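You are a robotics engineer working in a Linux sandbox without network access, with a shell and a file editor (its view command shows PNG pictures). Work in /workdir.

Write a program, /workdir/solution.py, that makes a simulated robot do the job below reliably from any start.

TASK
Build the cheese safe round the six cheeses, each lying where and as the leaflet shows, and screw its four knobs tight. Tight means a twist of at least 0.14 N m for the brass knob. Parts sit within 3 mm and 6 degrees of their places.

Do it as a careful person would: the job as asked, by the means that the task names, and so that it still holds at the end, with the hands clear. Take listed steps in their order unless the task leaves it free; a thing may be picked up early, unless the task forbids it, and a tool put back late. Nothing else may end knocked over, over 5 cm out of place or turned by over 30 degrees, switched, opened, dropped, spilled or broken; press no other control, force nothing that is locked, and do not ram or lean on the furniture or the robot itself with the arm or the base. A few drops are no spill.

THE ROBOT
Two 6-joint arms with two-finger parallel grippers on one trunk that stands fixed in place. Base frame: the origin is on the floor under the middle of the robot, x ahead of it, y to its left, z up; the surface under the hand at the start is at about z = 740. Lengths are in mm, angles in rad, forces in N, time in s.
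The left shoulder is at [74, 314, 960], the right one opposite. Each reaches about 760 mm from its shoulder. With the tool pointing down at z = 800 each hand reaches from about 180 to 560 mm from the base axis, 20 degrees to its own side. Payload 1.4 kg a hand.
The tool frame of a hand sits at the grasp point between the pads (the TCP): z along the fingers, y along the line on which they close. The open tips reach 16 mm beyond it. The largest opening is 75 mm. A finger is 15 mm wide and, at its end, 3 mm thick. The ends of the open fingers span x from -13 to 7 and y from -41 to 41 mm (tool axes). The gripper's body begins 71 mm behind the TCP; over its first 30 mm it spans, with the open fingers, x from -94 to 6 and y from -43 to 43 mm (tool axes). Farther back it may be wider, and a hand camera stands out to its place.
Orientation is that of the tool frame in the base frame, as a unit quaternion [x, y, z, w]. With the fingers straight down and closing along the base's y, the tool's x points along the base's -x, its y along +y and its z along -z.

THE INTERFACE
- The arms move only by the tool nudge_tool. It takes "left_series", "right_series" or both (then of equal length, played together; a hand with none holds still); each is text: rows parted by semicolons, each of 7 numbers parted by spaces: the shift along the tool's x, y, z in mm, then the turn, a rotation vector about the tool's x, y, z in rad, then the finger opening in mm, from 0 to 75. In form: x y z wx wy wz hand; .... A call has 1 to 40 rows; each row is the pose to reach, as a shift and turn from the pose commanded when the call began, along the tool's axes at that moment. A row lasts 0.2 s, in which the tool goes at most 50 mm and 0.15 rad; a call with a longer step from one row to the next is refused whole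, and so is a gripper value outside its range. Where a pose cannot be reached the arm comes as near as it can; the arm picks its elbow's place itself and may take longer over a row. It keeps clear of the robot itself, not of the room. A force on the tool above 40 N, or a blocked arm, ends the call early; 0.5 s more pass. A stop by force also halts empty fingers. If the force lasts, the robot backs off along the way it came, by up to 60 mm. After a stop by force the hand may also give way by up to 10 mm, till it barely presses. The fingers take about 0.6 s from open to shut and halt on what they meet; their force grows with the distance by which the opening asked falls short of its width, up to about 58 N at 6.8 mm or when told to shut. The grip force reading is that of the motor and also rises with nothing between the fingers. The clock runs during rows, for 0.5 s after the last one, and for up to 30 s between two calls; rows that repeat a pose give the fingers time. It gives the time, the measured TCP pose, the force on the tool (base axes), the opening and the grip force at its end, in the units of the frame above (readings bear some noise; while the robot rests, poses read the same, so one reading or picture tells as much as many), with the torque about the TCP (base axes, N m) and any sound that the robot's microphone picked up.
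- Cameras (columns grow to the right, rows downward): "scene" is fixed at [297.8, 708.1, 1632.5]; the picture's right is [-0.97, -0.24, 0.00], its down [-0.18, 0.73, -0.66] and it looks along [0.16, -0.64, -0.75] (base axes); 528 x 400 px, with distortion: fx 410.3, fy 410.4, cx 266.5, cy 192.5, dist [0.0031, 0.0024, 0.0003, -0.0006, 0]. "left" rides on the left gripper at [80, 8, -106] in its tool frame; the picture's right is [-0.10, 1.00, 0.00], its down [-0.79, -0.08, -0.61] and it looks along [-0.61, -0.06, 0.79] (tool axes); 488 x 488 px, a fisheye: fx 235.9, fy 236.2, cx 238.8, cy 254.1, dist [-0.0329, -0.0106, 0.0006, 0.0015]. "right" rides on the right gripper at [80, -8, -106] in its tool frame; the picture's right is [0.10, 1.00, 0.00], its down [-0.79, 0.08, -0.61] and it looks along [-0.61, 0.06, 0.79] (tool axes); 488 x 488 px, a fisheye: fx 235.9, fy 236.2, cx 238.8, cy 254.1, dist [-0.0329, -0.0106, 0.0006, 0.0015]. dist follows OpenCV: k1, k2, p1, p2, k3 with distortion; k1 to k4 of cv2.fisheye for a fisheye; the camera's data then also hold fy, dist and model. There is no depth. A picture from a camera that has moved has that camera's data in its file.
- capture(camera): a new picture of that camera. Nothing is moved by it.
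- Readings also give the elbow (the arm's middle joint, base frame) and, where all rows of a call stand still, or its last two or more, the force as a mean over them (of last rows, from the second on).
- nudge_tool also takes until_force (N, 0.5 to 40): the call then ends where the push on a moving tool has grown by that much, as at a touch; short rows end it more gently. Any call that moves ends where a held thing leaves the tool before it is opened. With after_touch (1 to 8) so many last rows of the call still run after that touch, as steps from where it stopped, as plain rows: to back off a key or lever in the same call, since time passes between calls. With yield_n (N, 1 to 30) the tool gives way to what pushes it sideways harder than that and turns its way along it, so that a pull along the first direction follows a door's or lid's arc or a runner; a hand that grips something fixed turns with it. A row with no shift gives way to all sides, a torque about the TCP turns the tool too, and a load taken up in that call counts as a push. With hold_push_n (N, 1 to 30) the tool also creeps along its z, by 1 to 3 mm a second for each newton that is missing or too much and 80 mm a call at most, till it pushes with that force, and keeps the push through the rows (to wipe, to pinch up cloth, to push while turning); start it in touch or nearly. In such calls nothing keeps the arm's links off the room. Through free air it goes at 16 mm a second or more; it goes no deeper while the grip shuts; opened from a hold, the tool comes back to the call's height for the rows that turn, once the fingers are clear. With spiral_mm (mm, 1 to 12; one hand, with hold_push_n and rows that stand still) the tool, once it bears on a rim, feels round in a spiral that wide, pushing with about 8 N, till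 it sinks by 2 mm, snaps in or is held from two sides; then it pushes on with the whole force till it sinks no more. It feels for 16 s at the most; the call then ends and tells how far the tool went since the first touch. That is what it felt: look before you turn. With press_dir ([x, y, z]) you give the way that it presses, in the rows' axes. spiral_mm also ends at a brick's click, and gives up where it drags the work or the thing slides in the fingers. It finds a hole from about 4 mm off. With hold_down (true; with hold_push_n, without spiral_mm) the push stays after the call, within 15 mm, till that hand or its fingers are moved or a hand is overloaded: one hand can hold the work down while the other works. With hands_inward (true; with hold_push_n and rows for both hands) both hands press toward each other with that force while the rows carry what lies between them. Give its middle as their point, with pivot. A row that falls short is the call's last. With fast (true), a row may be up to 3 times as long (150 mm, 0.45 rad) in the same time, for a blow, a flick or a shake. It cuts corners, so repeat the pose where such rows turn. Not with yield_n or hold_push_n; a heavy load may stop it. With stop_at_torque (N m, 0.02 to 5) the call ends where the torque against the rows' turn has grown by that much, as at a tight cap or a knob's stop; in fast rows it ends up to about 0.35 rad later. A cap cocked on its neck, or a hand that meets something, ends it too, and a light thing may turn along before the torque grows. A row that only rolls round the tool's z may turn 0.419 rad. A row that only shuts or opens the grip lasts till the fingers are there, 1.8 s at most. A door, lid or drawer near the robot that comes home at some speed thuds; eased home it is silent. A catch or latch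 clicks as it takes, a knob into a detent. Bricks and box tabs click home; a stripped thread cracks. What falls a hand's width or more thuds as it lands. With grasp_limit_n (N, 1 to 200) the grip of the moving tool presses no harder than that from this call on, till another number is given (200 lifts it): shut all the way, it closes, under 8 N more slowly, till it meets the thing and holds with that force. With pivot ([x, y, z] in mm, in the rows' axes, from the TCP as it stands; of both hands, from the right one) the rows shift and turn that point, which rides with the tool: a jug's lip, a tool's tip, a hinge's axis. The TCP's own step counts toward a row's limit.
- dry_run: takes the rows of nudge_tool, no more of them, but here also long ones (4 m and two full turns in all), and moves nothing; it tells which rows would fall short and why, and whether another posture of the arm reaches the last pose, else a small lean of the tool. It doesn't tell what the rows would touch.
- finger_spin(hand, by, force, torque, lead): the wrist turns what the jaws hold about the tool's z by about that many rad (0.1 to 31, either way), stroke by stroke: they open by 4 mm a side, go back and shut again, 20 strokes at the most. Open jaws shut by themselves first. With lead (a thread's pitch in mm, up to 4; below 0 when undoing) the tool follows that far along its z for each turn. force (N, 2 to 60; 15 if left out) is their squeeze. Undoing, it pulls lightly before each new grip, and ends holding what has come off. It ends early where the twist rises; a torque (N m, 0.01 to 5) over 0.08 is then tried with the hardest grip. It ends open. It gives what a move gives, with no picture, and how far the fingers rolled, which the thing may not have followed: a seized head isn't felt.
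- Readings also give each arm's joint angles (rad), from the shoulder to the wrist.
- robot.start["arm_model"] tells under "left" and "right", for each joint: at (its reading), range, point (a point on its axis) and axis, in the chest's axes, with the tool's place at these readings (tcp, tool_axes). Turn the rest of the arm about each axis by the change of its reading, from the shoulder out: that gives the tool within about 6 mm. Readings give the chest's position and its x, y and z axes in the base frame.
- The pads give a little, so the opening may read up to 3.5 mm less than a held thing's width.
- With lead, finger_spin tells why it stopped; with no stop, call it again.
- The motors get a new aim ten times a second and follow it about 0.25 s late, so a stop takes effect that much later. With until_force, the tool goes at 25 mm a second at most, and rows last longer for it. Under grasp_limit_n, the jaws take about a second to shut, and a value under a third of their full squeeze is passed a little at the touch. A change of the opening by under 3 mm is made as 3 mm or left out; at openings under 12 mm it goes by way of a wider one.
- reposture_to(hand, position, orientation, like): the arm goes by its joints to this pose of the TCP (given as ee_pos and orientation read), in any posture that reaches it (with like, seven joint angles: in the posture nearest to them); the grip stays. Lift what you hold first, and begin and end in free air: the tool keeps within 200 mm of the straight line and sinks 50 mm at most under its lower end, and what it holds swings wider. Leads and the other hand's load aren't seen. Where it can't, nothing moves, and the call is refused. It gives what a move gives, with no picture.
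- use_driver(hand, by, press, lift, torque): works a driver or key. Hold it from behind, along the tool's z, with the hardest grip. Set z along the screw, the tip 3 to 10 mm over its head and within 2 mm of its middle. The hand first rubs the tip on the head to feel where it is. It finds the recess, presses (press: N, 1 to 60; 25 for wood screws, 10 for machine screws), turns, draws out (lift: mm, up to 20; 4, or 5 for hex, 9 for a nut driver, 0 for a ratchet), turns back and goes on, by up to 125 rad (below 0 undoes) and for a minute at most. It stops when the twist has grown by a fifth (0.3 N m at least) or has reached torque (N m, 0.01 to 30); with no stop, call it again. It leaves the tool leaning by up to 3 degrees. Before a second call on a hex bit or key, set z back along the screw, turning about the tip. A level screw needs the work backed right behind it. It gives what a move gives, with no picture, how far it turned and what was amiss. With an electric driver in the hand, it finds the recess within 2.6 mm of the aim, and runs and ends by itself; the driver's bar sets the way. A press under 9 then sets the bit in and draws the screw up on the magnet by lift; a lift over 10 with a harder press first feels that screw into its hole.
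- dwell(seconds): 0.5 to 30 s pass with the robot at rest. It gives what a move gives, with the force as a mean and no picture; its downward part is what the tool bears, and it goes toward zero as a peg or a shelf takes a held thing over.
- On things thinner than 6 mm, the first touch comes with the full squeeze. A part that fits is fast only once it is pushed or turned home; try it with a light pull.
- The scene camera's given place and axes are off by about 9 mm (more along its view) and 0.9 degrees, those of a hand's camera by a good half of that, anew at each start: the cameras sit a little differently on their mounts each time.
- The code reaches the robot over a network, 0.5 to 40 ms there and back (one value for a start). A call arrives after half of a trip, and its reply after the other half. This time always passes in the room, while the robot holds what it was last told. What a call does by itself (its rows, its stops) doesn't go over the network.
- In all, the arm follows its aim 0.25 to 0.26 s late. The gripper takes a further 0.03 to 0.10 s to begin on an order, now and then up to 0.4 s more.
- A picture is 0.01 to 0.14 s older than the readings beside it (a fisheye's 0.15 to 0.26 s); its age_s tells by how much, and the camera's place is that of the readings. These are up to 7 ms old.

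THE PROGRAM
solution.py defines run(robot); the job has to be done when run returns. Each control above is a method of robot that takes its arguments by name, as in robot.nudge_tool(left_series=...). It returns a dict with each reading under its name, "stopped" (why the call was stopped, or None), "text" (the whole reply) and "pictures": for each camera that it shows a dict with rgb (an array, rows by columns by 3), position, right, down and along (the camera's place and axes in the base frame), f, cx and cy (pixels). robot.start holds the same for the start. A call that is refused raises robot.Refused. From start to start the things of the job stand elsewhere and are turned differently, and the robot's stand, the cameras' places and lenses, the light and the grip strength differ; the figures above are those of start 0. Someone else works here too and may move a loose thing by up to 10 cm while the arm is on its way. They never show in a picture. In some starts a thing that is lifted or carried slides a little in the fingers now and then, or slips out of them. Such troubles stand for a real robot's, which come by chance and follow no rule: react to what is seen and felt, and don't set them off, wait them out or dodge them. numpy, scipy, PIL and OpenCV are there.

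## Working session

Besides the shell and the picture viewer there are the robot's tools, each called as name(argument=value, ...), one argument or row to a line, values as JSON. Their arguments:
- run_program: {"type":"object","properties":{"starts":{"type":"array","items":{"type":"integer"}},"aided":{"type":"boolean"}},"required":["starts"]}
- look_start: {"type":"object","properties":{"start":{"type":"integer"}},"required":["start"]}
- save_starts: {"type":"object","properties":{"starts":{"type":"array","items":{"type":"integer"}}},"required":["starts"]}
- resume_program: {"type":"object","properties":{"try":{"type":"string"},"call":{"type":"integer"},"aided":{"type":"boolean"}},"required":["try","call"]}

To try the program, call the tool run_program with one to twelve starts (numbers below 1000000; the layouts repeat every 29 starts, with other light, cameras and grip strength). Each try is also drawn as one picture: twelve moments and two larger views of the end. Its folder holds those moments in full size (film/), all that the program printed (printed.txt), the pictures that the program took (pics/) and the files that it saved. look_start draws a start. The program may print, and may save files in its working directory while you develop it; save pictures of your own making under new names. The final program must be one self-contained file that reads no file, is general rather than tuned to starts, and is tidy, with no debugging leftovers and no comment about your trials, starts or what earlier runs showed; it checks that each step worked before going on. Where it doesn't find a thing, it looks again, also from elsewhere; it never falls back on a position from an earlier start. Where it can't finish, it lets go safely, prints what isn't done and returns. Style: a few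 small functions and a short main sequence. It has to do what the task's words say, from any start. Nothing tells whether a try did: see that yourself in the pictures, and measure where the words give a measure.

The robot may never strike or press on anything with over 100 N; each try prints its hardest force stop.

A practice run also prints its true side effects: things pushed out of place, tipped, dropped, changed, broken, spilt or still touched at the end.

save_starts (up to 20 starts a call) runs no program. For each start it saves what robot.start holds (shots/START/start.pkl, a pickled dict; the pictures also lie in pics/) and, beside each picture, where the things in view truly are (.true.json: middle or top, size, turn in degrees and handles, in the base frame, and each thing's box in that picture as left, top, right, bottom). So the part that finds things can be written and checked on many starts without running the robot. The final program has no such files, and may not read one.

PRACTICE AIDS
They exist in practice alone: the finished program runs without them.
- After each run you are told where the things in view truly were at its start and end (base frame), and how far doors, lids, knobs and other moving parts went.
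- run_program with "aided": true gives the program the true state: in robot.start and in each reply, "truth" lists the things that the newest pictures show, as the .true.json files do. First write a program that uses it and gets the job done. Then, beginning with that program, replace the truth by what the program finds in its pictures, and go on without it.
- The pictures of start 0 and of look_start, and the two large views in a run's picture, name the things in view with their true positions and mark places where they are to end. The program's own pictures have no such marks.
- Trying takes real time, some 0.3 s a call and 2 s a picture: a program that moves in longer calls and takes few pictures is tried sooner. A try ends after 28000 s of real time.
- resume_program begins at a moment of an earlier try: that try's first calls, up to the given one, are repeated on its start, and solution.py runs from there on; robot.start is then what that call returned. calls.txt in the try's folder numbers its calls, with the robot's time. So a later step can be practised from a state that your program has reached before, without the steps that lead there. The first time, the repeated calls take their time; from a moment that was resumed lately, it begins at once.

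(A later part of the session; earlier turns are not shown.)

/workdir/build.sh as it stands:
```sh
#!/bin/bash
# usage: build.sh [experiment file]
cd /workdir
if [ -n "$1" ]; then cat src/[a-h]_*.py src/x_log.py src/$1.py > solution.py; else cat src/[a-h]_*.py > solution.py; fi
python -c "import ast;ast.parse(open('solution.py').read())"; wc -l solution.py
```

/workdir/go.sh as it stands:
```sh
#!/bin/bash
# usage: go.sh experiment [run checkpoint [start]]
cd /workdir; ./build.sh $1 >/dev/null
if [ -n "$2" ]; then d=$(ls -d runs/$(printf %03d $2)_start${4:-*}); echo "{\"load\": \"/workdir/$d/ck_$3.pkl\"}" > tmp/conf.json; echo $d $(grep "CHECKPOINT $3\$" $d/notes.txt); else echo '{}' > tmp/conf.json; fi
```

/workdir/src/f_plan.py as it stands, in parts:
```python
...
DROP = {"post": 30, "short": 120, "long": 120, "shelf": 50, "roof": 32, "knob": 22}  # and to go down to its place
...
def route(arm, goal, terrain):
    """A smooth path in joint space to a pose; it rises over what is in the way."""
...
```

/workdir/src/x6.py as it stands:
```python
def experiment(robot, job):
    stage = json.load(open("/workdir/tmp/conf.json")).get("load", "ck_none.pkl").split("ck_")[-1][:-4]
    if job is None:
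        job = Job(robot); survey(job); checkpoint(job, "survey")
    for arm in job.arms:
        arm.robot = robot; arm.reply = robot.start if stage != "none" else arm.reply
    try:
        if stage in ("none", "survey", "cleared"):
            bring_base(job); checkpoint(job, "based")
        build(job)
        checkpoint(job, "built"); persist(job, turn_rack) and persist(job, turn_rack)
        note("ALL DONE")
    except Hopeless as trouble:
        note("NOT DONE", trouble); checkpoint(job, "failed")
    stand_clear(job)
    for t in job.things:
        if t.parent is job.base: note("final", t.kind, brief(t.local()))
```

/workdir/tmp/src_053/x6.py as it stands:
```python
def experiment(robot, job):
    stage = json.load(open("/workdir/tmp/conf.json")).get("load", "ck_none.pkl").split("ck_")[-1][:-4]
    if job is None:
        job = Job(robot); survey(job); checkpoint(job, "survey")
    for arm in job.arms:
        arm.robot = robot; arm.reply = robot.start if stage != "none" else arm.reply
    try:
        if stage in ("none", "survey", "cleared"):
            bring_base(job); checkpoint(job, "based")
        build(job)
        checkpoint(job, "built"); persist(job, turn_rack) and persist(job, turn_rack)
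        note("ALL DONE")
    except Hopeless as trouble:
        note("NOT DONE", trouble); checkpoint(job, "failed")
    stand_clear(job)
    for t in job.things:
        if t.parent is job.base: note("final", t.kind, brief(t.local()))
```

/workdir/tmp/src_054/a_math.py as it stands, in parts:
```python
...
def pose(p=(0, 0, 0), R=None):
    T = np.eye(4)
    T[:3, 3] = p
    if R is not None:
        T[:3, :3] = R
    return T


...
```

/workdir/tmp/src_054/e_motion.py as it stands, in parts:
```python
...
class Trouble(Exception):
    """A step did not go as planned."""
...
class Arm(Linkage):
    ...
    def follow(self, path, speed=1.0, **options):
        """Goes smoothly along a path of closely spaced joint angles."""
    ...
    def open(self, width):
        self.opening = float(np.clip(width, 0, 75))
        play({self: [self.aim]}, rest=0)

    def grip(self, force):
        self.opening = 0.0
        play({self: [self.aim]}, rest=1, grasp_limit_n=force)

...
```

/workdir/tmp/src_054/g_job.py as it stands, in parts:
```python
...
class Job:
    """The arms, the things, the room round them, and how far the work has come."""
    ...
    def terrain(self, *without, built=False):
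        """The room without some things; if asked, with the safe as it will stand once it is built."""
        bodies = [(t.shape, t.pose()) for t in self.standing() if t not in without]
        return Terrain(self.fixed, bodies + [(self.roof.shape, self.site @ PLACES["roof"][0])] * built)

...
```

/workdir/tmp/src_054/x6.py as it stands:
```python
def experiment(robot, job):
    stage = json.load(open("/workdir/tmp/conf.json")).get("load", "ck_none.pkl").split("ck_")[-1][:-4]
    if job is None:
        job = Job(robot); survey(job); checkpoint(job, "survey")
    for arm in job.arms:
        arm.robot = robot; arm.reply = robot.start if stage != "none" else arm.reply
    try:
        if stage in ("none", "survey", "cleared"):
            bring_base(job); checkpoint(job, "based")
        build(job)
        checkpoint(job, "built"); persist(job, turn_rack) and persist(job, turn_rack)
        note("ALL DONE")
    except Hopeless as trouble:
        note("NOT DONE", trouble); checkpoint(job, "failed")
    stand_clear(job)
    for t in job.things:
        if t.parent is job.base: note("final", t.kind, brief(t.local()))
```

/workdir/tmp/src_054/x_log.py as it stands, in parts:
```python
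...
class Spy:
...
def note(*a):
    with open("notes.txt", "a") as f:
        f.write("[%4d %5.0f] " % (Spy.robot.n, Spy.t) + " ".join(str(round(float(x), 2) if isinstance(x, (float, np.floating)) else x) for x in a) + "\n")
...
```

```bash
cd /workdir && sed -n 1,330p src/g_job.py
```

```text
# ---------------------------------------------------------------- the work place

THREAD = 6.0  # how high a knob sits on its stud before it is turned
PLACES = {  # in the base's frame, in the leaflet's order
    "pyramid": [flat(0, 0, BASE_TOP)], "white": [flat(-52, 0, BASE_TOP)], "yellow": [flat(52, 0, BASE_TOP)],
    "shelf": [flat(0, 0, BASE_TOP)], "heart": [flat(-52, 0, BASE_TOP + SHELF_TOP)],
    "log": [flat(0, 0, BASE_TOP + SHELF_TOP)], "square": [flat(52, 0, BASE_TOP + SHELF_TOP)],
    "post": [flat(*corner, BASE_TOP, k * np.pi / 2) for k, corner in enumerate(CORNERS)],
    "short": [flat(x, 0, BASE_TOP, np.pi / 2) for x in (-100, 100)], "long": [flat(0, y, BASE_TOP) for y in (-75, 75)],
    "roof": [flat(0, 0, BASE_TOP + POST_HEIGHT)],
    "knob": [flat(*corner, BASE_TOP + POST_HEIGHT + ROOF_THICK + THREAD) for corner in CORNERS]}


class Job:
    """The arms, the things, the room round them, and how far the work has come."""

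    def __init__(self, robot):
        self.belief = Belief()
        self.arms = self.left, self.right = [Arm(robot, self.belief, hand) for hand in SIDE]
        kinds = ("base", "roof", "shelf", "post rack", "panel rack", *CHEESES) + ("knob", "post") * 4 + PANELS * 2
        self.things = self.belief.things = [Frame(self.belief, kind) for kind in kinds]
        self.base, self.roof, self.shelf, post_rack, self.rack = self.things[:5]
        for post, x in zip(self.all("post"), POST_SLOTS):
            post.put(post_rack, flat(x, 0, POST_RACK_TOP), spread(0.5, 0.5, 0.5, 0.7, 0.7, 2))
        for panel, y in zip(self.all("short") + self.all("long"), PANEL_SLOTS):
            panel.put(self.rack, flat(0, y, 6), spread(1, 0.5, 0.5, 1, 0.2, 0.3))
        self.slots = {t: [(t.parent, t.local())] for t in self.things if t.parent}
        self.table = self.fixed = self.site = self.rack_home = None
        self.unchecked, self.checks, self.askew, self.tight = set(), Counter(), set(), set()

    def all(self, *kinds):
        return [t for t in self.things if t.kind in kinds]

    def on_table(self):
        return [t for t in self.things if t.known and t.parent is None]

    def standing(self):
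        return [t for t in self.belief.bodies() if t.parent not in self.arms]

    def missing(self):
        return [t for t in self.things if not t.known]

    def fallen(self):
        """The parts that have come to lie on their sides or on something, the uppermost first."""
        return sorted((t for t in self.on_table() if t.kind in PLACES
                       and (t.tilt() > UPRIGHT or t.pose()[2, 3] + t.shape.low[2] > TABLE + 3)), key=lambda t: -t.top())

    def map_room(self, table):
        """Notes where the table is, and keeps the hands off the leaflet, the wall and the robot's shoulders."""
        x, y = np.moveaxis(GRID, 2, 0)
        tall = (~table & (x > np.percentile(x[table], 35))) | (np.hypot(x - 65, np.abs(y) - 300) < 66)
        self.table = self.belief.table = table
        self.fixed = np.int16(np.kron(np.where(tall, 1100, TABLE), np.ones((int(CELL),) * 2)))

    def terrain(self, *without, built=False):
        """The room without some things; if asked, with the safe as it will stand once it is built."""
        bodies = [(t.shape, t.pose()) for t in self.standing() if t not in without]
        return Terrain(self.fixed, bodies + [(self.roof.shape, self.site @ PLACES["roof"][0])] * built)

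    def go(self, arm, T):
        arm.follow(route(arm, T, self.terrain()))
        note("  LAG", arm.lag()) if np.linalg.norm(arm.lag()) > 7 else 0
        arm.check_lag()

    def park(self, arm):
        if gap(arm.pose(), parking(arm))[0] > 30:
            self.go(arm, parking(arm))

    def make_way(self, arm):
        self.park(self.right if arm is self.left else self.left)

    def catch_up(self):
        """Sets the arms' models back to the present after work on older pictures."""
        for arm in self.arms:
            arm.read(arm.reply)


def parking(arm):
    return pose((300, 500 * arm.side, 1010), tool_frame(0.5 * arm.side, 0.2))


# ---------------------------------------------------------------- looking

VIEWS = (((420, 60, 1070), -9, 30, 0), ((400, 170, 1020), -50, 25, 10), ((340, 60, 990), 14, 8, -8),
         ((330, 330, 1010), 6, 10, 0), ((440, 380, 1010), -6, 32, 0), ((390, 430, 1000), -75, 15, 20))
SPOTS = [(x, y, TABLE) for x in (240, 460, 680) for y in (-100, 150, -350, 400)]


def sweep(arm, T):
    """Goes to a pose high over the table."""
    arm.follow(np.linspace(ik(arm.side, arm.aim), arm.joints_for(T), 20))


def overview(arm):
    for (x, y, z), yaw, tilt, lean in VIEWS:
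        frame = tool_frame(yaw * arm.side * DEG, tilt * DEG, lean * arm.side * DEG)
        sweep(arm, pose((x, y * arm.side - 40, z), frame))
        yield arm.look()
    sweep(arm, parking(arm))


def calibrate(job, pictures):
    """Learns the errors of one arm and its camera from how its pictures show the fingers and the base."""
    parts = pictures[0].arm.parts
    best_fit(pictures[0].recall(), parts, 12, 0.8)
    for picture in pictures:
        find([job.base], [picture], 0.5, sigma=lying(30, 8))
        if job.base.known:
            return [best_fit(picture.recall(), parts + [job.base], 8) for picture in pictures]
    raise Hopeless("the base is nowhere to be seen")


def survey(job):
    """Photographs the table with both hands, calibrates them on the base, and finds the things."""
    sweep(job.left, parking(job.left))
    right, left = list(overview(job.right)), list(overview(job.left))
    calibrate(job, right)
    calibrate(job, left)
    for picture in right:
        best_fit(picture.recall(), [job.base], 8)
    for least, *kinds in (0.5, "roof", "shelf"), (0.5, "post rack"), (0.5, "panel rack"), (0.62, *SMALL), (0.55, *SMALL):
        find([t for t in job.missing() if t.kind in kinds], right + left, least)
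    job.map_room(Overhead(right + left).table_top(job.on_table()))
    job.site = job.base.pose()
    job.catch_up()
    note("MISSING", [t.kind for t in job.missing()])


def view(job, spot, count, far, variety=2):
    """Moves a hand to look at a spot from several sides, and gives a picture from each."""
    tools = np.array([pose(spot, tool_frame(yaw * DEG, tilt * DEG)) @ pose((-24, 0, -far - more))
                      for yaw in range(0, 360, 20) for tilt in range(-15, 46, 15) for more in (0, 60)])
    terrain, eyes = job.terrain(), tools[:, :3] @ (80, 0, -106, 1)
    slant = np.abs(np.linalg.norm(unit(eyes - spot)[:, :2], axis=1) - 0.5) + (eyes[:, 0] < TRUNK[1, 0] + 10)
    blind = np.exp(-terrain.clearance(np.linspace(eyes, spot + 15 * EZ, 40, axis=1)[:, :34]) / 8)
    poor = 2 * slant + (3 + variety) * blind + np.resize((0, 2.5), len(tools))
    cost = np.array([awkwardness(arm, tools, 75, 0, terrain) + poor + 3 * bool(arm.held) for arm in job.arms])
    for n in range(count):
        k, best = np.unravel_index(cost.argmin(), cost.shape)
        if np.isfinite(cost[k, best]):
            job.make_way(job.arms[k])
            job.go(job.arms[k], tools[best])
            cost += variety * np.exp(-np.sum((eyes - eyes[best]) ** 2, 1) / 150 ** 2)
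            cost[1 - k] += 4 * (n == 0)
            yield job.arms[k].look()


def seats(job, thing):
    """Where a thing belongs, as pairs of what it stands in and its pose there."""
    options = job.slots.get(thing, []) + [(job.base, T) for T in PLACES.get(thing.kind, [])]
    return [(parent, T) for parent, T in options if parent.known]


def adopt(job, thing):
    """Notes what a found thing stands on, if it is upright on the table, in its slot or about in its place."""
    for parent, seat in seats(job, thing) + [(None, flat(*thing.pose()[:2, 3], TABLE - thing.shape.low[2]))]:
        T = inv(parent.pose()) @ thing.pose() if parent else thing.pose()
        x, y, z = apply(inv(seat), T[:3, 3])
        lean = np.clip(T[2, 1], -0.13, 0.13) * (parent is job.rack)  # as far as a slot allows
        near = abs(x) < (30 if thing.kind in PANELS else 10) and abs(y) < 10 and -10 < z < 4
        if near and thing.tilt() < UPRIGHT + abs(lean) / 2:
            spot = seat if parent is job.base and thing.kind in PANELS else T  # the posts hide a panel's ends
            local = flat(*spot[:2, 3], seat[2, 3], yaw_of(T)) @ pose(R=rot(lean * EX))
            return thing.put(parent, local, lying(1, 1.5))


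def look_for(job, thing, spot, close):
    """Looks for a thing round a spot, from afar or from close by, and tells whether it was found."""
    def guesses(overhead, thing, count):
        former = [thing.pose()] * close + thing.trail + [parent.pose() @ T for parent, T in seats(job, thing)]
        far = np.where(job.table, np.linalg.norm(GRID - spot[:2], axis=2), np.inf)
        if thing.kind in PANELS:
            new = panel_guesses(thing, pictures, spot)
        elif thing.trail and thing.kind in PLACES:
            new = overhead.anywhere(thing, 4 if thing.kind == "knob" else 3, far < (60 if close else 280))
            if not close and np.allclose(spot[:2], thing.trail[-1][:2, 3]):  # it may lie on something of its own colour
                count, reach = (90, 85) if thing.kind in SMALL else (20, 200)
                new += overhead.anywhere(thing, count, (overhead.ground > TABLE) * np.exp(-(far / reach) ** 2))
        else:
            new = overhead.standing(thing, 30 if thing.kind in SMALL else count, table=far < (75 if close else 250))
        return new + [Guess(T, spread(3, 3, 2, 3, 3, 4), 0.03) for T in former]
    pictures, far = [], 85 + np.ptp(thing.shape.box, axis=0).max() / 2 if close else 217
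    jostled = [t for t in job.all(*PANELS) if t.parent is job.rack and job.rack.known and thing.kind in PANELS]
    for panel in jostled:
        panel.loosen(spread(2, 0, 0, 3, 0, 0))
    count = {"log": 5, "knob": 4}.get(thing.kind, 3) if close or thing.kind in PANELS else 2
    for picture in view(job, spot, count, far, 6 if thing.kind in SMALL else 2):
        fit(picture, picture.arm.parts + jostled + [t for t in job.on_table() if t is not thing])
        pictures.append(picture)
    checkpoint(job, "look#")
    find([thing], pictures, 0.5 if close else 0.35, guesses)
    snap(pictures[-1].recall(), [thing] * thing.known + pictures[-1].arm.parts) if pictures else 0
    job.catch_up()
    if pictures and not thing.known:  # something else may have been moved over it
        glance(job, pictures[-1])
    note("SEARCH", thing.kind, np.round(spot), "close" * close, *[brief(thing.pose()), thing.tilt() / DEG] * thing.known)
    return thing.known


def search(job, things):
    """Looks for missing things till one is found: where they were last, and then all over the table."""
    tops = heights(job.standing())
    last = [(thing, np.append(T[:2, 3], tops[cells(T[:3, 3])])) for thing in things for T in thing.trail[::-1]]
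    others = [(things[0], spot) for spot in np.array(SPOTS)]
    first = (last + others)[0][1]
    for thing, spot in last + sorted(others, key=lambda pair: np.linalg.norm(pair[1] - first)) + last:
        if look_for(job, thing, spot, False) and look_for(job, thing, thing.middle(), True):
            return adopt(job, thing)
    raise Hopeless("the %s is nowhere to be seen" % things[0].kind)


def match_up(picture, thing, *others, enough=0.68):
    """Fits things to a picture, allowing that the first has shifted; tells how well it and its riders matched."""
    arm, belief, group = picture.arm, thing.belief, thing.with_riders()
    loose = thing.parent if thing.kind in LIFT and isinstance(thing.parent, Frame) else thing
    sigma, jolts = lying(6, 4), np.random.default_rng(0).normal(size=(7, 6)) * np.c_[[0, 1, 1, 1, 2, 2, 2]]
    if thing is arm.held:
        swing, sink = np.r_[0 * EY, EY], np.r_[-(arm.pose() @ PADS)[2, :3], 0 * EY]
        sigma = spread(4, 0.3, 4, 0.5, 5, 0.5)
        jolts = [k * swing for k in (0, 1.5, -1.5, 3, -3, 5, -5)] + [k * sink for k in (2, 4, 6)]
    hidden = edges_in_view(picture, group) < (40 if thing.kind in PANELS else 15)
    tries = 1 if group[1:] else 11 if thing is arm.held and thing.kind in LIFT else 4  # before a fair match will do
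    mean, cov, results = belief.mean, belief.cov, []
    for jolt in (None, *jolts):
        belief.mean, belief.cov, start = mean, cov, 0 * mean
        if results:
            loose.loosen(sigma * np.maximum(1, np.abs(jolt)))
            belief.loosen(arm.slack, 2 * arm.SLACK * (thing is not arm.held))
            start[loose.index] = jolt * sigma
        scores = fit(picture, [thing, *others], 9 if results else 7, jolt=start)
        match = 0.5 if hidden else overall([scores[t] for t in group if t in scores])
        results.append((match - (0.12 if thing is arm.held else 0.08) * bool(results), belief.mean, belief.cov, len(results), scores))
        if hidden or max(result[0] for result in results) > min(enough, 1 if len(results) < tries else 0.52):
            break
    match, belief.mean, belief.cov, width, scores = max(results, key=lambda result: result[0])
    if match < 0.3:
        belief.mean, belief.cov = mean, cov
    note("  see", arm.hand, "%.2f:" % match, *["%s %.2f/%d" % (t.kind, *v) for t, v in scores.items()], "WIDE%d %.2f" % (width, results[0][0]) if width else "", "HIDDEN" * bool(hidden))
    return match


def observe(arm, thing, *others):
    picture = arm.look()
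    match = match_up(picture, thing, *others, *arm.parts)
    snap(picture, [thing, *others, *arm.parts])
    return match


def give_up_on(thing):
    thing.lose()
    raise Trouble("the %s is not where it should be" % thing.kind)


def glance(job, picture):
    """Notices if something nearby, which the picture should show well, has gone from its place."""
    belief, eye = job.belief, picture.arm.camera.pose()[:3, 3]
    for thing in job.on_table():
        group = thing.with_riders()
        if not thing.losses and np.linalg.norm(thing.middle() - eye) < 330 and edges_in_view(picture, group) > 25:
            saved = belief.mean, belief.cov
            thing.loosen(lying(2, 2))
            match = overall(fit(picture, group).values())
            belief.mean, belief.cov = saved
            note("  glance", thing.kind, match, edges_in_view(picture, group)) if match < 0.4 else 0
            if match < 0.2:
                give_up_on(thing)


# ---------------------------------------------------------------- choosing how to move a thing

Move = namedtuple("Move", "cost arm grasp goal")
DETOUR = 9.0  # what it costs to set a thing down on the way and take it anew


def alike(kind, T):
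    """All poses in which a thing looks the same as in this one."""
    n = TURNS.get(kind, 2)
    return np.array([T @ flat(0, 0, 0, 2 * np.pi * k / n) for k in range(n)])


def goals_of(job, kind):
    return np.concatenate([alike(kind, job.site @ place) for place in PLACES[kind]])


def plan_move(job, thing, goals, penalty=0.0, rise=None):
    """The easiest arm, grasp and goal by which to move a thing in one go."""
    terrain, grasps, best = job.terrain(thing), grasps_for(thing), Move(np.inf, None, None, None)
    for arm in job.arms:
        take = grasps.taking(arm, thing.pose(), terrain)
        usable = grasps.only(np.isfinite(take))
        before = take[np.isfinite(take)] + np.reshape(penalty, (-1, 1)) + np.zeros((len(goals), 1))
        bound = before + in_parts(lambda part: usable.leaving(arm, part[:, None], rise=rise), goals)
        for chunk in np.array_split(np.argsort(bound, None), bound.size // 100 + 1):
            k, g = np.unravel_index(chunk, bound.shape) if bound.size else ([], [])
            if not len(k) or bound[k[0], g[0]] + 0.4 > best.cost or np.isinf(bound[k[0], g[0]]):
                break
            cost = before[k, g] + usable.only(g).leaving(arm, goals[k], terrain, rise)
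            if cost.min() < best.cost:
                best = Move(cost.min(), arm, usable.only(g[cost.argmin()]), goals[k[cost.argmin()]])
    return best


def least_distance(distance, thing, poses):
    """The least value of a map under a thing, for each pose."""
    cloud = np.vstack([thing.shape.cloud * (k, k, 0) for k in (1, 0.5)])
    return distance[cells(placed(cloud[np.unique(cloud // 12, axis=0, return_index=True)[1]], poses))].min(-1)


def onward_cost(job, thing, stops, goals):
    """What it would cost to bring a thing from each of some places to one of its goals."""
    def cost(part):
        free = grasps.taking(arm, part) + leave
        best = np.argsort(free)[:, :4]
        return np.minimum(free.min(1) + 20, (grasps.only(best).taking(arm, part, later) + leave[best]).min(1))
    terrain, later, grasps, least = job.terrain(thing), job.terrain(thing, built=True), GRASPS[thing.kind], 60.0
    for arm in job.arms:
        leave = np.minimum(np.min([grasps.leaving(arm, goal, terrain) for goal in goals], 0), 30)
        least = np.minimum(least, in_parts(cost, stops))
    return least


def stopovers(job, thing, goals, keep_free=False):
    """Free places on the table for a thing, and how ill each suits it on its way to one of its goals."""
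    kind, spots, taken = thing.kind, GRID[::7, ::7], covered([t for t in job.on_table() if t is not thing]) | keep_free
    room = np.minimum(distances(job.table) - 5, distances(~taken))
    yaws = np.arange(0, 2 * np.pi / TURNS.get(kind, 2) - 0.1, np.pi / 6)
    stops = np.array([flat(x, y, TABLE - thing.shape.low[2], yaw)
                      for x, y in spots[(room[cells(spots)] > 25) & (spots[..., 0] < 640)] for yaw in yaws])
```

```bash
cd /workdir && sed -n '331,$p' src/g_job.py; sed -n 270,293p src/h_main.py
```

```text
    stops = stops[in_parts(lambda part: least_distance(room, thing, part), stops) > (15 if kind in SMALL else 25)]
    stops = stops[np.argsort(np.linalg.norm((2 * stops - thing.pose() - goals[0])[:, :2, 3], axis=1))[:480 * len(yaws)]]
    stops = np.random.default_rng(0).permutation(stops)[:160 * len(yaws)]
    if not len(stops):
        raise Trouble("there is no room on the table for the " + kind)
    cost = onward_cost(job, thing, stops, goals) + 60 / np.clip(least_distance(room, thing, stops), 20, 60)
    cost += np.linalg.norm(stops[:, :2, 3] - goals[0, :2, 3], axis=1) / 300
    stops = np.array([alike(kind, T) for T in stops])
    return stops.reshape(-1, 4, 4), np.repeat(cost, stops.shape[1])


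def tipping_axis(T):
    """The axis of its own about which a thing in this pose has been tipped."""
    return unit(np.cross(T[2, :3], EZ)) if T[2, 2] > -0.96 else EY


def tipped(thing, stops, cost, axes, most):
    """The best places, also with the thing tipped about axes of its own: a hand may not turn far enough to right it."""
    best, angles = np.argsort(cost)[:480], np.arange(0, most, np.pi / (14 if thing.kind in SMALL else 2))
    rests = [inv(resting(thing.shape)) @ resting(thing.shape, rot(angle * axis)) for axis in axes for angle in angles]
    poses = np.concatenate([stops[best] @ rest for rest in rests])
    tilt = np.arccos(np.clip(poses[:, 2, 2], -1, 1))
    top_ahead = 1 + poses[:, 0, 2]  # what stays on its side is easiest to right with its top toward the robot
    return poses, np.tile(cost[best], len(rests)) + 12 * tilt + 10 * (tilt > 0.8) * top_ahead


# ---------------------------------------------------------------- taking and leaving

PADS = pose(10 * EZ, rot(-35 * DEG * EY))  # what a held thing turns about; z is the camera's line of sight


def hover(job, arm, thing, grasp):
    """Brings the open fingers over a thing, and takes a close look at it."""
    root = thing if thing.parent in (None, job.base) else thing.parent
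    arm.opening = grasp.width + 2 * FINGER_GAP
    for _ in range(3):
        before = thing.pose()
        job.go(arm, retreat(arm, before @ grasp.pick, max(35, thing.top() - (before @ grasp.pick)[2, 3] + 32)))
        root.loosen(lying(2, 2))
        if thing.kind in PANELS:
            thing.loosen(spread(1.5, 0.3, 0, 2, 0, 0))
        picture = arm.look()
        match = match_up(picture, thing, *[t for t in root.with_riders() if t is not thing], *arm.parts)
        snap(picture, root.with_riders() + arm.parts)
        glance(job, picture)
        if match < 0.36:
            give_up_on(min(root, thing, key=lambda t: t.losses))
        if thing.kind == "post" and thing.losses and thing.tilt() < UPRIGHT and (k := grooves_turn(picture, thing)):
            thing.put(thing.parent, thing.local() @ flat(0, 0, 0, k * np.pi / 2), lying(1, 1.5))
            raise Trouble("a post's grooves face another way than it seemed")
        note("  moved", brief(inv(before) @ thing.pose()))
        if gap(before @ grasp.pick, thing.pose() @ grasp.pick)[0] < 7:
            break


def raise_edge(job, arm, panel, grasp):
    """Raises a lying panel's edge on the lower finger till it lies along the pads, and gives the pose it then has."""
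    lean, turn = min(((rotvec((T @ grasp.pick @ inv(grasp.held))[:3, :3]), T) for T in HALF_TURNS), key=lambda o: o[0] @ o[0])
    hinge = pose(2 * panel.shape.middle - grasp.held[:3, 3])
    poses = np.array([panel.pose() @ turn @ hinge @ pose(R=rot(part * lean)) @ inv(hinge) for part in (1, 0.75, 0.5)])
    raised = poses[np.argmin(awkwardness(arm, poses @ grasp.held, arm.opening, 0, job.terrain(panel)) + (4, 2, 0))]
    note("  under", brief(inv(panel.pose() @ grasp.pick) @ arm.pose()), arm.lag(), "raise", gap(raised, panel.pose() @ turn)[1] / DEG, "of", np.linalg.norm(lean) / DEG)
    snap(arm.look(), [panel])
    arm.line(raised @ grasp.held, 4)
    panel.put(None, raised, np.zeros(6))
    snap(arm.look(), [panel])
    return raised


def pick(job, move, thing):
    """Takes a thing up, and looks how it lies in the hand."""
    if move.arm is None:
        raise Trouble("the %s is out of reach" % thing.kind)
    arm, grasp = move.arm, move.grasp
    note("PICK", thing.kind, move.cost, arm.hand, "tilt", np.arcsin(-(thing.pose() @ grasp.pick)[2, 0]) / DEG, "w", grasp.width, brief(thing.pose())[:2], thing.tilt() / DEG, "->", brief(move.goal), np.arccos(move.goal[2, 2] * .99999) / DEG, np.arcsin(-(move.goal @ grasp.pick)[2, 0]) / DEG)
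    job.make_way(arm)
    hover(job, arm, thing, grasp)
    before, racked = thing.pose(), thing.parent is job.rack
    arm.line(before @ grasp.pick)
    if racked and thing.tilt() > 3 * DEG:
        before, grasp = flat(*before[:3, 3], yaw_of(before)), grasp._replace(pick=grasp.held)
        arm.line(before @ grasp.pick, 4)
    arm.settle(before @ grasp.pick)
    if thing.kind in PANELS and grasp.width > 8:
        before, grasp = raise_edge(job, arm, thing, grasp), grasp._replace(pick=grasp.held, width=8)
    off = inv(arm.pose()) @ before @ grasp.pick
    note("  at grasp", brief(off), "lag", arm.lag())
    arm.grip(FORCE[thing.kind])
    note("  grip", arm.width, arm.reply[arm.hand + "_grip_force"], arm.lag())
    low = arm.pose()
    if not 0.6 * grasp.width - 2 < arm.width < grasp.width + (1.5 if thing.kind == "knob" else 6):
        arm.blocked.append(low)
        give_up_on(thing)
    slip = twist(np.array([off[0, 3], 0, off[2, 3], 0, rotvec(off[:3, :3])[1], 0]))
    sigma = spread(1.2, 0.5, 0.25, 1, 1.5, 1) if thing.kind in SMALL else spread(1.5, 0.5, 1.5, 1, 2, 1)
    thing.put(arm, slip @ inv(grasp.held), sigma * (3 if thing.tilt() > UPRIGHT else 1), PADS).trail = [before]
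    arm.held, arm.held_width = thing, arm.width
    job.askew.discard(thing)
    arm.line(shifted(low, LIFT.get(thing.kind, 8) * EZ), 6)
    arm.line(retreat(arm, shifted(low, LIFT.get(thing.kind, 8) * EZ), 25))
    if racked and observe(arm, *job.rack.with_riders()) < 0.45 and not arm.has_dropped():
        arm.line(low, 6)
        arm.held, arm.blocked = None, arm.blocked + [low]
        thing.put(job.rack, inv(job.rack.pose()) @ before, spread(3, 0.5, 0.5, 1, 0.2, 0.3))
        raise Trouble("the rack came up with the panel")
    observe(arm, thing)
    note("  in hand", job.belief.mean[thing.index] / spread(1, 1, 1, 1, 1, 1), "lag", arm.lag(), arm.width, arm.reply[arm.hand + "_grip_force"])
    return arm


def holding(arm, goal, height=0.0):
    """The tool pose that holds the thing in the hand at some height over its goal."""
    return shifted(goal, height * EZ) @ inv(arm.held.local())


def has_slid(thing):
    return np.any(np.abs(thing.belief.mean[thing.index]) > spread(4, 4, 4, 4, 4, 4))


def check_hold(job, arm, parent, local):
    """Looks at the held thing, which may have slid in the fingers, and at the place where it is to be set."""
    thing, group = arm.held, parent.with_riders() if parent else []
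    if arm.has_dropped():
        raise Trouble("the %s has slipped out of the fingers" % thing.kind)
    thing.loosen(spread(0.4, 0.1, 0.1 if thing.kind in SMALL else 0.4, 0.1, 0.4, 0.1))
    picture = arm.look()
    match = match_up(picture, thing, *arm.parts)
    if not parent:
        glance(job, picture)
    elif edges_in_view(picture, group) > 30 and match_up(picture, *group) < 0.25:
        snap(picture, [thing, *group, *arm.parts])
        give_up_on(parent)
    snap(picture, [thing, *group, *arm.parts])
    if has_slid(thing):
        tool = holding(arm, parent.pose() @ local if parent else local)
        if np.isinf(awkwardness(arm, tool[None], arm.width + 6, 10, job.terrain())[0]):
            raise Trouble("the %s has slid too far in the fingers" % thing.kind)
    return match


def release(arm, parent, local, sigma):
    """Lets go of a thing that has come to rest about at this pose, draws the hand back and looks at it."""
    thing, arm.held = arm.held, None
    thing.put(parent, local, sigma)
    arm.open(arm.width + (7 if parent else 14))
    arm.line(retreat(arm, arm.pose(), max(35, thing.top() - arm.pose()[2, 3] + 28)))
    if thing.tilt() > UPRIGHT:
        thing.lose()
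    elif observe(arm, thing, *[t for t in (parent.with_riders() if parent else []) if t is not thing]) < 0.3:
        give_up_on(thing)
    note("  left at", brief(inv(local) @ thing.local()))


def lay(job, arm, parent, local, look=True):
    """Sets the held thing down on the table (no parent) or, with more care, on the base."""
    def goal():
        return parent.pose() @ local if parent else local
    thing, drift = arm.held, np.zeros(3)
    job.go(arm, holding(arm, goal(), DROP.get(thing.kind, 35) + 12 if parent else 30))
    if look:
        check_hold(job, arm, parent, local)
    if thing.kind in LIFT:  # a post or panel may hang higher or lower than it seems
        height, press = (15, 5) if thing.kind in PANELS else (5, 2.5)
        arm.line(holding(arm, local, height + 1), 8)
        arm.settle(holding(arm, local, height), 0.5, 4)
        arm.sink(press)
        note("  down", brief(inv(goal()) @ thing.pose()), "lag", arm.lag())
        return release(arm, None, shifted(local, (thing.pose() - local)[:3, 3] * (1, 1, 0)), lying(3, 2))
    arm.line(holding(arm, goal(), 5), 8)
    if parent:
        arm.settle(holding(arm, goal(), 4))
        check_hold(job, arm, parent, local)
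    for allowed in (0.8, 1.1, np.inf):
        arm.settle(holding(arm, shifted(goal(), -0.5 * drift), 2.5), 0.5, 4)
        note("  over", brief(inv(goal()) @ thing.pose()))
        arm.nudge(-3.8 * EZ, step=2)
        drift = (thing.pose() - goal())[:3, 3] * (1, 1, 0)
        note("  down", brief(inv(goal()) @ thing.pose()), "lag", arm.lag(), "tool", brief(inv(goal()) @ arm.pose()))
        if not parent or np.linalg.norm(drift) < allowed:
            break
        arm.nudge(3.8 * EZ)
    T = inv(goal()) @ thing.pose()
    release(arm, parent, local @ flat(*T[:2, 3], 0, yaw_of(T)), lying(1.2, 2))


def set_aside(job, thing, goals, keep_free=False):
    """Moves a thing to a free spot on the table from which it can go on to one of its goals; rights it if it fell."""
    stops, cost = stopovers(job, thing, goals, keep_free)
    if thing.tilt() > UPRIGHT and thing.kind not in PANELS:
        most = thing.tilt() + (0.1 if thing.kind in SMALL else 0.8)
        stops, cost = tipped(thing, stops, cost, [tipping_axis(thing.pose())], most)
    move, rolled = plan_move(job, thing, stops, cost, 30), thing.kind == "knob" and thing.tilt() > UPRIGHT
    arm = pick(job, move, thing)
    return put_down(job, arm) if rolled else lay(job, arm, None, move.goal)


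def put_down(job, arm):
    """Frees a hand by setting what it holds on the table."""
    thing = arm.held
    rolled = thing.kind == "knob" or thing.kind in SMALL and has_slid(thing)
    if rolled:  # pictures then tell poorly how it lies between the fingers
        job.belief.reset(thing.index, np.zeros(6))
    hold = inv(thing.local())
    axes = [hold[:3, 1], -hold[:3, 1], tipping_axis(thing.trail[-1])]
    stops, cost = tipped(thing, *stopovers(job, thing, goals_of(job, thing.kind)), axes, 3.1)
    terrain = job.terrain()
    for some in np.array_split(np.argsort(cost + awkwardness(arm, stops @ hold, 0, 30)), len(stops) // 400 + 1):
        total = cost[some] + awkwardness(arm, stops[some] @ hold, arm.width + 14, 30, terrain)
        if np.isfinite(total.min()):
            note("PUT DOWN", thing.kind, brief(stops[some[total.argmin()]]))
            job.make_way(arm)
            lay(job, arm, None, stops[some[total.argmin()]], look=not rolled)
            return thing.lose() if rolled and thing.known else None
    raise Trouble("there is no place to set down the " + thing.kind)


# ---------------------------------------------------------------- getting over troubles

def draw_back(job, arm):
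    """Takes a hand up into free air, and notes whether it still holds its thing."""
    if arm.held and not arm.has_dropped():
        arm.grip(FORCE[arm.held.kind])
    if arm.has_dropped():
        arm.held.lose(-arm.overrun)
        arm.held = None
    if not arm.held and arm.opening == 0:
        arm.open(arm.width + 10)
    terrain, cloud = job.terrain(), hand_cloud(arm.width)
    if arm.held:
        cloud = np.vstack([cloud, apply(arm.held.local(), arm.held.shape.cloud)])
    tools = np.array([shifted(arm.pose(), h * EZ) if arm.held else above(arm.pose(), h) for h in range(0, 141, 10)])
    clear = (terrain.clearance(placed(cloud, tools), 8) > 2) | (arm.reach(tools) < 0.03)
    if clear.argmax() or np.linalg.norm(arm.lag()) > 8:
        arm.line(tools[max(clear.argmax(), 1)], 6)


def drags(job, panel, terrain):
    """Spots on a fallen panel, shifts by which to draw them, and what it would then cost to take the panel.

    A steep panel is drawn upright by its top edge; a lying one till it juts out over an edge, for a finger to get under.
    """
    def level(shift):
        return apply(toppled(panel.shape, shifted(start, shift), ground)[-1], panel.shape.middle)[2]
    start, grasps, ground = panel.pose(), grasps_for(panel), heights([t for t in job.standing() if t is not panel])
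    if panel.tilt() < 37 * DEG:
        top = PANEL_HEIGHT * start[:3, 2]
        yield start[:3, 3] + top + 3 * EZ, np.append(-top[:2], max(PANEL_HEIGHT - 8 - top[2], 0)), 0
    for shift in np.vstack([disc(far, n=12) for far in (15, 30, 45, 60, 80)]) @ np.eye(2, 3):
        way = placed(panel.shape.cloud, np.array([shifted(start, t * shift) for t in (0.4, 0.7, 1)]))
        if abs(start[2, 1]) > 0.9 and terrain.clearance(way, -4).min() and abs(level(shift + 15 * unit(shift)) - level(0)) < 3:
            take = min(grasps.taking(arm, shifted(start, shift), terrain).min() for arm in job.arms)
            yield panel.middle() + 4 * EZ, shift, take + np.linalg.norm(shift) / 40


def plan_drag(job, panel):
    """The arm, the tool pose and the shift that make a fallen panel clearly easier to take, if any do."""
    terrain, best = job.terrain(panel), Move(taking_cost(job, panel) - 5, None, None, None)
    for spot, shift, take in drags(job, panel, terrain) if best.cost > 4 and panel.tilt() > UPRIGHT else ():
        tools = np.array([pose(spot, tool_frame(yaw * DEG, tilt * DEG)) @ pose((-6, 0, -16))
                          for yaw in range(0, 360, 8) for tilt in range(0, 46, 9)])
        uneven = 40 * np.abs(tools[:, :3, 1] @ panel.pose()[:3, 1])
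        for arm in job.arms:
            cost = take + uneven + sum(awkwardness(arm, T, 24, 30, terrain) for T in (tools, shifted(tools, shift))) / 2
            best = min(best, Move(cost.min(), arm, tools[cost.argmin()], shift), key=lambda move: move.cost)
    return best


def drag(job, panel, move):
    """Draws a panel along under the fingertips, after a close look at it."""
    arm, before = move.arm, panel.middle()
    note("DRAG", arm.hand, move.goal, move.cost, panel.tilt() / DEG)
    arm.opening = 24.0
    job.make_way(arm)
    job.go(arm, shifted(move.grasp, 35 * EZ))
    panel.loosen(lying(2, 2))
    if observe(arm, panel) < 0.36:
        give_up_on(panel)
    tool = shifted(move.grasp, panel.middle() - before + 4 * EZ)
    arm.line(tool, 7)
    arm.settle(tool)
    arm.sink(3)
    snap(arm.look(), [panel])
    goal = shifted(arm.pose(), move.goal)
    arm.nudge(move.goal, step=4)
    for _ in range(2):
        arm.nudge(arm.miss(goal)[0] * (0.6, 0.6, 0), step=4)
    note("  dragged", arm.miss(goal)[0], arm.lag(), arm.reply[arm.hand + "_wrist_force"])
    snap(arm.look(), [panel])
    panel.lose(move.goal)
    arm.line(shifted(arm.pose(), 40 * EZ), 6)


def recover(job):
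    """Finds what is lost, frees the hands, and sets what has fallen upright on the table."""
    for _ in range(16):
        if job.missing():
            search(job, job.missing())
        elif job.left.held or job.right.held:
            put_down(job, job.left if job.left.held else job.right)
        elif job.fallen():
            thing = job.fallen()[0]
            if thing.kind in PANELS and (move := plan_drag(job, thing)).arm:
                drag(job, thing, move)
            else:
                make_room(job, thing)
                set_aside(job, thing, goals_of(job, thing.kind))
        else:
            return
    raise Hopeless("a fallen part can't be set upright")


def report(job, trouble):
    """Tells of a trouble, after which all that stands on the base has to be checked again."""
    print("Trouble:", trouble)
    job.unchecked.update(job.things)


def persist(job, step, *args):
    """Carries out a step; after a trouble, puts things right and tries anew."""
    for attempt in range(8):
        try:
            for arm in job.arms if attempt else ():
                draw_back(job, arm)
            recover(job)
            return step(job, *args)
        except (Trouble, job.left.robot.Refused) as trouble:
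            note("TROUBLE", trouble)
            report(job, trouble)
    raise Hopeless("a step failed time and again")
    """A place on the base, shifted and turned as the tops of the guiding posts lean."""
    if not guides:
        return job.base.pose() @ local
    tops = np.array([apply(post.local(), POST_HEIGHT * EZ)[:2] for post in guides])
    there, here = tops @ (1, 1j), (np.sign(tops) * CORNERS[2]) @ (1, 1j)
    turn = np.angle(np.sum((there - there.mean()) * np.conj(here - here.mean())))
    shift = there.mean() - here.mean() * np.exp(1j * turn)
    return job.base.pose() @ flat(shift.real, shift.imag, 0, turn) @ local


def waiting_place(arm, goal):
    """A place over a goal from which the camera sees it, and where the held part can't meet the shelf or a stud."""
    kind, behind = arm.held.kind, unit(holding(arm, goal)[:3, 0] * (1, 1, 0))
    asides = {"post": [(-15, -15, 0), (-20, -3, 0), (-3, -20, 0)] @ goal[:3, :3].T, "knob": [0 * EZ],
              "roof": [80 * behind, 40 * behind, 0 * EZ]}.get(kind, [18 * goal[:3, 1], -18 * goal[:3, 1]])
    places = np.array([shifted(goal, aside + (DEPTH[kind] + 16) * EZ) for aside in asides])
    return places[np.minimum(arm.reach(places @ inv(arm.held.local())), 0.06 if kind == "roof" else 0.3).argmax()]


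def feel_stud(job, knob, top):
    """Learns from a knob's resting on its stud how far from the camera it is held, which pictures tell poorly."""
    knob.loosen(spread(0.3, 0, 1.5, 0, 0, 0))
    foot = knob.pose()[:3, 3]
    job.belief.learn(np.r_[EZ, np.cross(foot, EZ)] @ (knob.jacobian() - job.base.jacobian()), top - foot[2], 0.25)
```

```bash
cd /workdir && cat src/x7.py src/x_log.py src/e_motion.py
```

```text
def true_of(kind):
    T = Spy.robot.last.get("truth") or []
    T = T["things"] if isinstance(T, dict) else T
    return [(np.round(t["centre"]), t["foot_top_z"], t["yaw"]) for t in T if kind in t["name"]]
def experiment(robot, job):
    job = Job(robot); survey(job); checkpoint(job, "survey")
    job.site = job.base.pose(); job.rack_home = job.rack.pose()
    rng = np.random.default_rng(int(abs(job.base.pose()[1, 3]) * 100))
    def drop(job):
        thing = min(job.all(*PANELS), key=lambda t: t.pose()[0, 3] - 1000 * (t.parent is None))
        if thing.parent and turn_rack(job, thing): recover(job)
        room = np.minimum(room_for(job, thing), distances(job.table))
        flats = np.array([flat(rng.uniform(280, 600), rng.uniform(-100, 600), 744, rng.uniform(0, 6.3)) for _ in range(1500)])
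        box = np.array([(x, y, 0) for x in np.linspace(-1, 1, 7) * thing.shape.high[0] for y in np.linspace(-125, 10, 6)])
        spare = room[cells(placed(box, flats))].min(1)
        best = np.argsort(-spare)[:150]
        move = plan_move(job, thing, flats[best] @ pose(R=rot(14 * DEG * EX)), 100 / np.clip(spare[best], 1, 25), 30)
        arm = pick(job, move, thing); job.go(arm, holding(arm, move.goal, 30)); arm.line(holding(arm, move.goal))
        arm.open(30); arm.held = None; thing.put(None, move.goal, np.zeros(6)); thing.lose(); arm.line(shifted(arm.pose(), 50 * EZ))
        checkpoint(job, "drop#")
        return thing
    for n in range(1):
        try:
            thing = persist(job, drop)
            try: search(job, thing)
            finally: job.left.look(); note("EXP TRUE", true_of(thing.kind), thing.middle().round())
            checkpoint(job, "found#")
            job.site = flat(400, 0, TABLE, yaw_of(job.base.pose()))
            recover(job); note("EXP OK")
        except (Hopeless, Trouble) as trouble:
            note("EXP NOT DONE", trouble); checkpoint(job, "failed#")
            job.left.look()
            return
SPOTS = SPOTS[5:6]


import pickle, time, os, io, json
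class Spy:
    def __init__(s, robot, n=0): s.r, s.start, s.Refused, s.log, s.n = robot, robot.start, robot.Refused, [robot.start], n
    def __getattr__(s, name):
        def call(**kw):
            s.n += 1
            r = getattr(s.r, name)(**kw); k = dict(r, call=name, args=kw, n=s.n)
            k.pop("pictures", None)
            if "t" in r: Spy.t = r["t"]
            if r.get("stopped") or "out of reach" in r.get("text", ""): note("!!", r.get("stopped"), [l for l in r["text"].split("\n") if "reach" in l])
            s.log.append(k); s.last = r; return r
        return call
Spy.t, Spy.robot = 0, None
T0 = time.time()
np.set_printoptions(precision=2, suppress=True, linewidth=200)
def note(*a):
    with open("notes.txt", "a") as f:
        f.write("[%4d %5.0f] " % (Spy.robot.n, Spy.t) + " ".join(str(round(float(x), 2) if isinstance(x, (float, np.floating)) else x) for x in a) + "\n")
Picture.__getstate__ = lambda s: {k: v for k, v in s.__dict__.items() if k != "rgb"}
Picture.__setstate__ = lambda s, d: s.__dict__.update(d, rgb=cv2.GaussianBlur(d["raw"].astype(np.float32), (0, 0), 0.6))
class Dump(pickle.Pickler):
    def persistent_id(s, o):
        if isinstance(o, Spy): return "robot"
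        if isinstance(o, dict) and "left_ee_pos" in o and "pictures" in o: return "start"
        if isinstance(o, Shape): return "shape:" + next(k for k, v in SHAPES.items() if v is o)
        if isinstance(o, type) and globals().get(o.__name__) is o and o.__module__ == Spy.__module__: return "class:" + o.__name__
class Load(pickle.Unpickler):
    def persistent_load(s, k):
        return Spy.robot if k == "robot" else getattr(Spy.robot, "start", None) if k == "start" else SHAPES[k[6:]] if k.startswith("shape:") else globals()[k[6:]]
def checkpoint(job, name):
    import gzip; name = name.replace("#", str(Spy.robot.n))
    with gzip.open("ck_%s.pkl" % name, "wb", 1) as f: Dump(f).dump((Spy.robot.n, job))
    note("CHECKPOINT", name)
def restore(path):
    import gzip
    n, job = Load(gzip.open(path, "rb")).load()
    if Spy.robot: Spy.robot.n = n
    job.map_room(job.table)
    for arm in job.arms:
        arm.__dict__.setdefault("blocked", []); arm.__dict__.setdefault("overrun", np.zeros(3)); arm.__dict__.setdefault("held_width", arm.width)
        if not hasattr(arm, "trim"):
            b = job.belief; arm.trim = b.add((1.5, 1.5, 1.5)); i = np.arange(len(b.mean)); f = arm.foot.index.start
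            i[f:f + 3], i[arm.trim] = i[arm.trim].copy(), i[f:f + 3].copy(); b.mean, b.cov = b.mean[i], b.cov[np.ix_(i, i)]
    for t in job.things: t.__dict__.setdefault("trail", []); t.__dict__.setdefault("losses", 0)
    if not hasattr(job, "slots"):
        job.rack = job.things[4]; job.site = job.base.pose(); job.rack_home = job.rack.pose()
        job.slots = {t: [(t.parent, t.local())] for t in job.things if t.parent in job.things[3:5]}
        job.unchecked, job.checks, job.askew, job.tight = set(), Counter(), set(), set()
    return job
def snap(picture, bodies):
    os.makedirs("snaps", exist_ok=True)
    rows = []
    for b, (i, s) in visible_edges(picture, bodies, True).items():
        uv, nrm, J = edge_geometry(picture, b, i); o, w = search_edges(picture, uv, nrm, s, np.full(len(i), .7))
        rows.append((b.kind, uv.astype(np.float32), w.astype(np.float16)))
    pickle.dump((cv2.imencode(".jpg", picture.raw[..., ::-1], [1, 95])[1], rows), open("snaps/%04d.pkl" % Spy.robot.n, "wb"))
def brief(T):
    return np.append(T[:3, 3], rotvec(T[:3, :3]) / DEG).round(1)
def run(robot):
    conf = json.load(open("/workdir/tmp/conf.json"))
    Spy.robot = robot = Spy(robot)
    try:
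        job = restore(conf["load"]) if conf.get("load") else None
        experiment(robot, job)
    except Exception:
        import traceback; note(traceback.format_exc())
    finally:
        pickle.dump(robot.log[1:], open("log.pkl", "wb")); note("real time", time.time() - T0, "cpu", time.process_time(), "MB", __import__("resource").getrusage(0).ru_maxrss // 1024)
def print(*a): note("PRINT", *a) if not str(a[0]).startswith("Trouble") else 0


# ---------------------------------------------------------------- moving the arms

class Trouble(Exception):
    """A step did not go as planned."""


class Hopeless(Exception):
    """The job can't be finished."""


def eased(n):
    t = np.arange(1, n + 1) / n
    return t - np.sin(2 * np.pi * t) / (4 * np.pi)


def play(moves, rest=1, **options):
    """Sends a row for each commanded pose of one or both arms; tells whether the torque asked for ended them."""
    moves = {arm: np.array([*aims] + [aims[-1]] * rest) for arm, aims in moves.items()}
    first = next(iter(moves))
    for k in range(0, len(moves[first]), 40):
        for arm, aims in moves.items():
            rows = np.round([(*D[:3, 3], *rotvec(D[:3, :3]), arm.opening) for D in inv(arm.aim) @ aims[k:k + 40]], 5)
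            options[arm.hand + "_series"] = "; ".join(" ".join("%.5f" % v for v in row) for row in rows)
        reply = first.robot.nudge_tool(**options)
        for arm in first.belief.arms:
            arm.read(reply)
        stopped = reply["stopped"] or ("out of reach" in reply["text"] and "a pose was out of reach")
        for arm, aims in moves.items():
            arm.aim, arm.overrun = aims[k:k + 40][-1], np.zeros(3)
            if stopped:
                arm.aim_anew()
                row = np.linalg.norm((aims - arm.aim)[:, :3, 3], axis=1).argmin()
                arm.overrun = (arm.aim - aims[max(row - 2, 0)])[:3, 3]  # how far it went after what made it stop
        if stopped and "torque" in stopped:
            return True
        if stopped:
            first.blocked += [] if "left the tool" in stopped else [moves[first][-1]]
            raise Trouble(stopped)
    return False


class Arm(Linkage):
    """One arm. Poses given to it are true poses in the room; `aim` is the command, in the terms of its readings."""

    def __init__(self, robot, belief, hand):
        self.robot, self.hand, self.side, self.opening = robot, hand, SIDE[hand], 75.0
        self.aim, self.reply, self.blocked = self.as_read(robot.start), robot.start, []
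        self.held, self.held_width, self.overrun = None, 0.0, np.zeros(3)
        mount = inv(self.aim) @ self.camera_of(robot.start["pictures"][hand])
        super().__init__(belief, self.side, ik(self.side, self.aim), mount)

    @staticmethod
    def camera_of(data):
        return pose(data["position"], np.column_stack([data["right"], data["down"], data["along"]]))

    def as_read(self, reply):
        return pose(reply[self.hand + "_ee_pos"], fk(self.side, np.delete(reply[self.hand + "_joint angles"], 2))[:3, :3])

    def read(self, reply):
        self.reply = reply
        self.set_reading(ik(self.side, self.as_read(reply)), reply[self.hand + "_width"])

    def aim_anew(self):
        """Makes the present pose the command, which a stop has left a little unsure."""
        self.aim = fk(self.side, self.q)
        try:
            self.read(self.robot.reposture_to(
                hand=self.hand, position=self.aim[:3, 3].tolist(), like=self.reply[self.hand + "_joint angles"],
                orientation=Rotation.from_matrix(self.aim[:3, :3]).as_quat().tolist()))
            note("  aim anew", self.hand, brief(inv(self.aim) @ fk(self.side, self.q)), self.reply["text"].split("\n")[-1])
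        except self.robot.Refused as refusal:
            print("The %s arm keeps its command: %s" % (self.hand, refusal))

    def reach(self, T):
        """How far one or many poses lie inside the arm's limits and clear of the robot's chest."""
        wrist = np.maximum(T[..., :3, :] @ (*WRIST, 1) - (130, np.inf, 900), 0)
        x, T = self.belief.mean, inv(self.foot.pose()) @ T
        true = ik(self.side, T)
        q = true - x[self.offset] - capped(true - ik(self.side, shifted(T, -x[self.trim])))
        return np.min([leeway(true) + 0.02, leeway(q), 2 * (1.2 - q[..., 0]), np.linalg.norm(wrist, axis=-1) / 100 - 1.05], 0)

    def joints_for(self, T):
        q = true = ik(self.side, inv(self.foot.pose()) @ T)
        for _ in range(6):
            q = true - self.error(np.maximum(q, (-9, -9, FORE_BEND + 0.05, -9, -9, -9)))[0]
        return q

    def aim_for(self, T, push=(0, 0, 0)):
        """The command that holds the tool at a pose while it pushes with some force."""
        q = self.joints_for(T)
        return fk(self.side, q + push @ motions(*self.links_at(q))[:3] / 1000 / STIFFNESS)

    def commanded(self):
        """The true pose that the command stands for."""
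        return self.links_at(ik(self.side, self.aim))[2]

    def lag(self):
        """How far the tool trails its command."""
        return (self.commanded() - self.pose())[:3, 3]

    def check_lag(self):
        if np.linalg.norm(self.lag()) > 12:
            self.blocked.append(self.commanded())
            raise Trouble("something is in the way of the %s hand" % self.hand)

    def has_dropped(self):
        return self.held is not None and self.width < 0.6 * self.held_width

    def follow(self, path, speed=1.0, **options):
        """Goes smoothly along a path of closely spaced joint angles."""
        poses = [fk(self.side, q) for q in path]
        steps = np.column_stack([[*map(gap, poses, poses[1:])], np.abs(np.diff(path, axis=0))]) / ((45,) + (0.14,) * 7)
        rows = np.cumsum([0, *steps.max(1)])
        times = eased(int(1.5 * rows[-1] / speed) + 2) * rows[-1]
        path = np.transpose([np.interp(times, rows, v) for v in path.T])
        return play({self: [fk(self.side, q) for q in path]}, fast=speed > 1, **options)

    def glide(self, aim, step=12.0, **options):
        """Changes the command along a straight line, by about `step` mm a row."""
        d, a = gap(self.aim, aim)
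        return play({self: [between(self.aim, aim, t) for t in eased(int(max(d / step, a / 0.08)) + 2)]}, **options)

    def line(self, T, step=12.0, **options):
        return self.glide(self.aim_for(T), step, **options)

    def nudge(self, shift, turn=(0, 0, 0), step=12.0, **options):
        """Changes the command by a shift and a turn in the room's axes."""
        T = self.commanded()
        return self.line(pose(T[:3, 3] + shift, rot(turn) @ T[:3, :3]), step, **options)

    def miss(self, T):
        """The shift and the turn that would bring the tool to a pose."""
        here = self.pose()
        return T[:3, 3] - here[:3, 3], rotvec(T[:3, :3] @ here[:3, :3].T)

    def settle(self, T, tolerance=0.8, tries=3):
        for _ in range(tries):
            shift, turn = self.miss(T)
            if np.hypot(np.linalg.norm(shift), 70 * np.linalg.norm(turn)) < tolerance:
                break
            self.check_lag()
            self.nudge(0.7 * shift, 0.7 * turn)

    def sink(self, press):
        """Lowers the tool in small steps till it bears on something, with its command so many mm beyond."""
        free = self.lag()[2]
        for _ in range(24):
            if self.lag()[2] > min(free, 0) - press:
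                self.nudge(-1.5 * EZ)
                note("  touch", self.pose()[:3, 3], self.lag())

    def open(self, width):
        self.opening = float(np.clip(width, 0, 75))
        play({self: [self.aim]}, rest=0)

    def grip(self, force):
        self.opening = 0.0
        play({self: [self.aim]}, rest=1, grasp_limit_n=force)

    def look(self):
        data = self.robot.capture(camera=self.hand)["pictures"][self.hand]
        self.set_reading(ik(self.side, self.camera_of(data) @ inv(self.mount)), self.width)
        return Picture(data, self)
```

```bash
cd /workdir && export OMP_NUM_THREADS=1 && cp src/x6.py src/x8.py && cat >> src/x8.py <<'E'
plain_go, carried = Job.go, []
def go(job, arm, T):
    if arm.held and arm.held.kind == "knob" and arm.held not in carried and job.roof.parent is job.base and T[2, 3] > 880:
        carried.append(arm.held)
        if len(carried) in (2, 4):
            path = route(arm, T, job.terrain())
            k = np.random.default_rng(Spy.robot.n).integers(8, 41)
            arm.follow(path[:k + 1]); note("EXP DROP", k, arm.pose()[:3, 3])
            arm.open(34); arm.grip(42)
            raise Trouble("the held thing left the tool")
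    plain_go(job, arm, T)
Job.go = go
E
./go.sh x8
```

```text
(no output)
```

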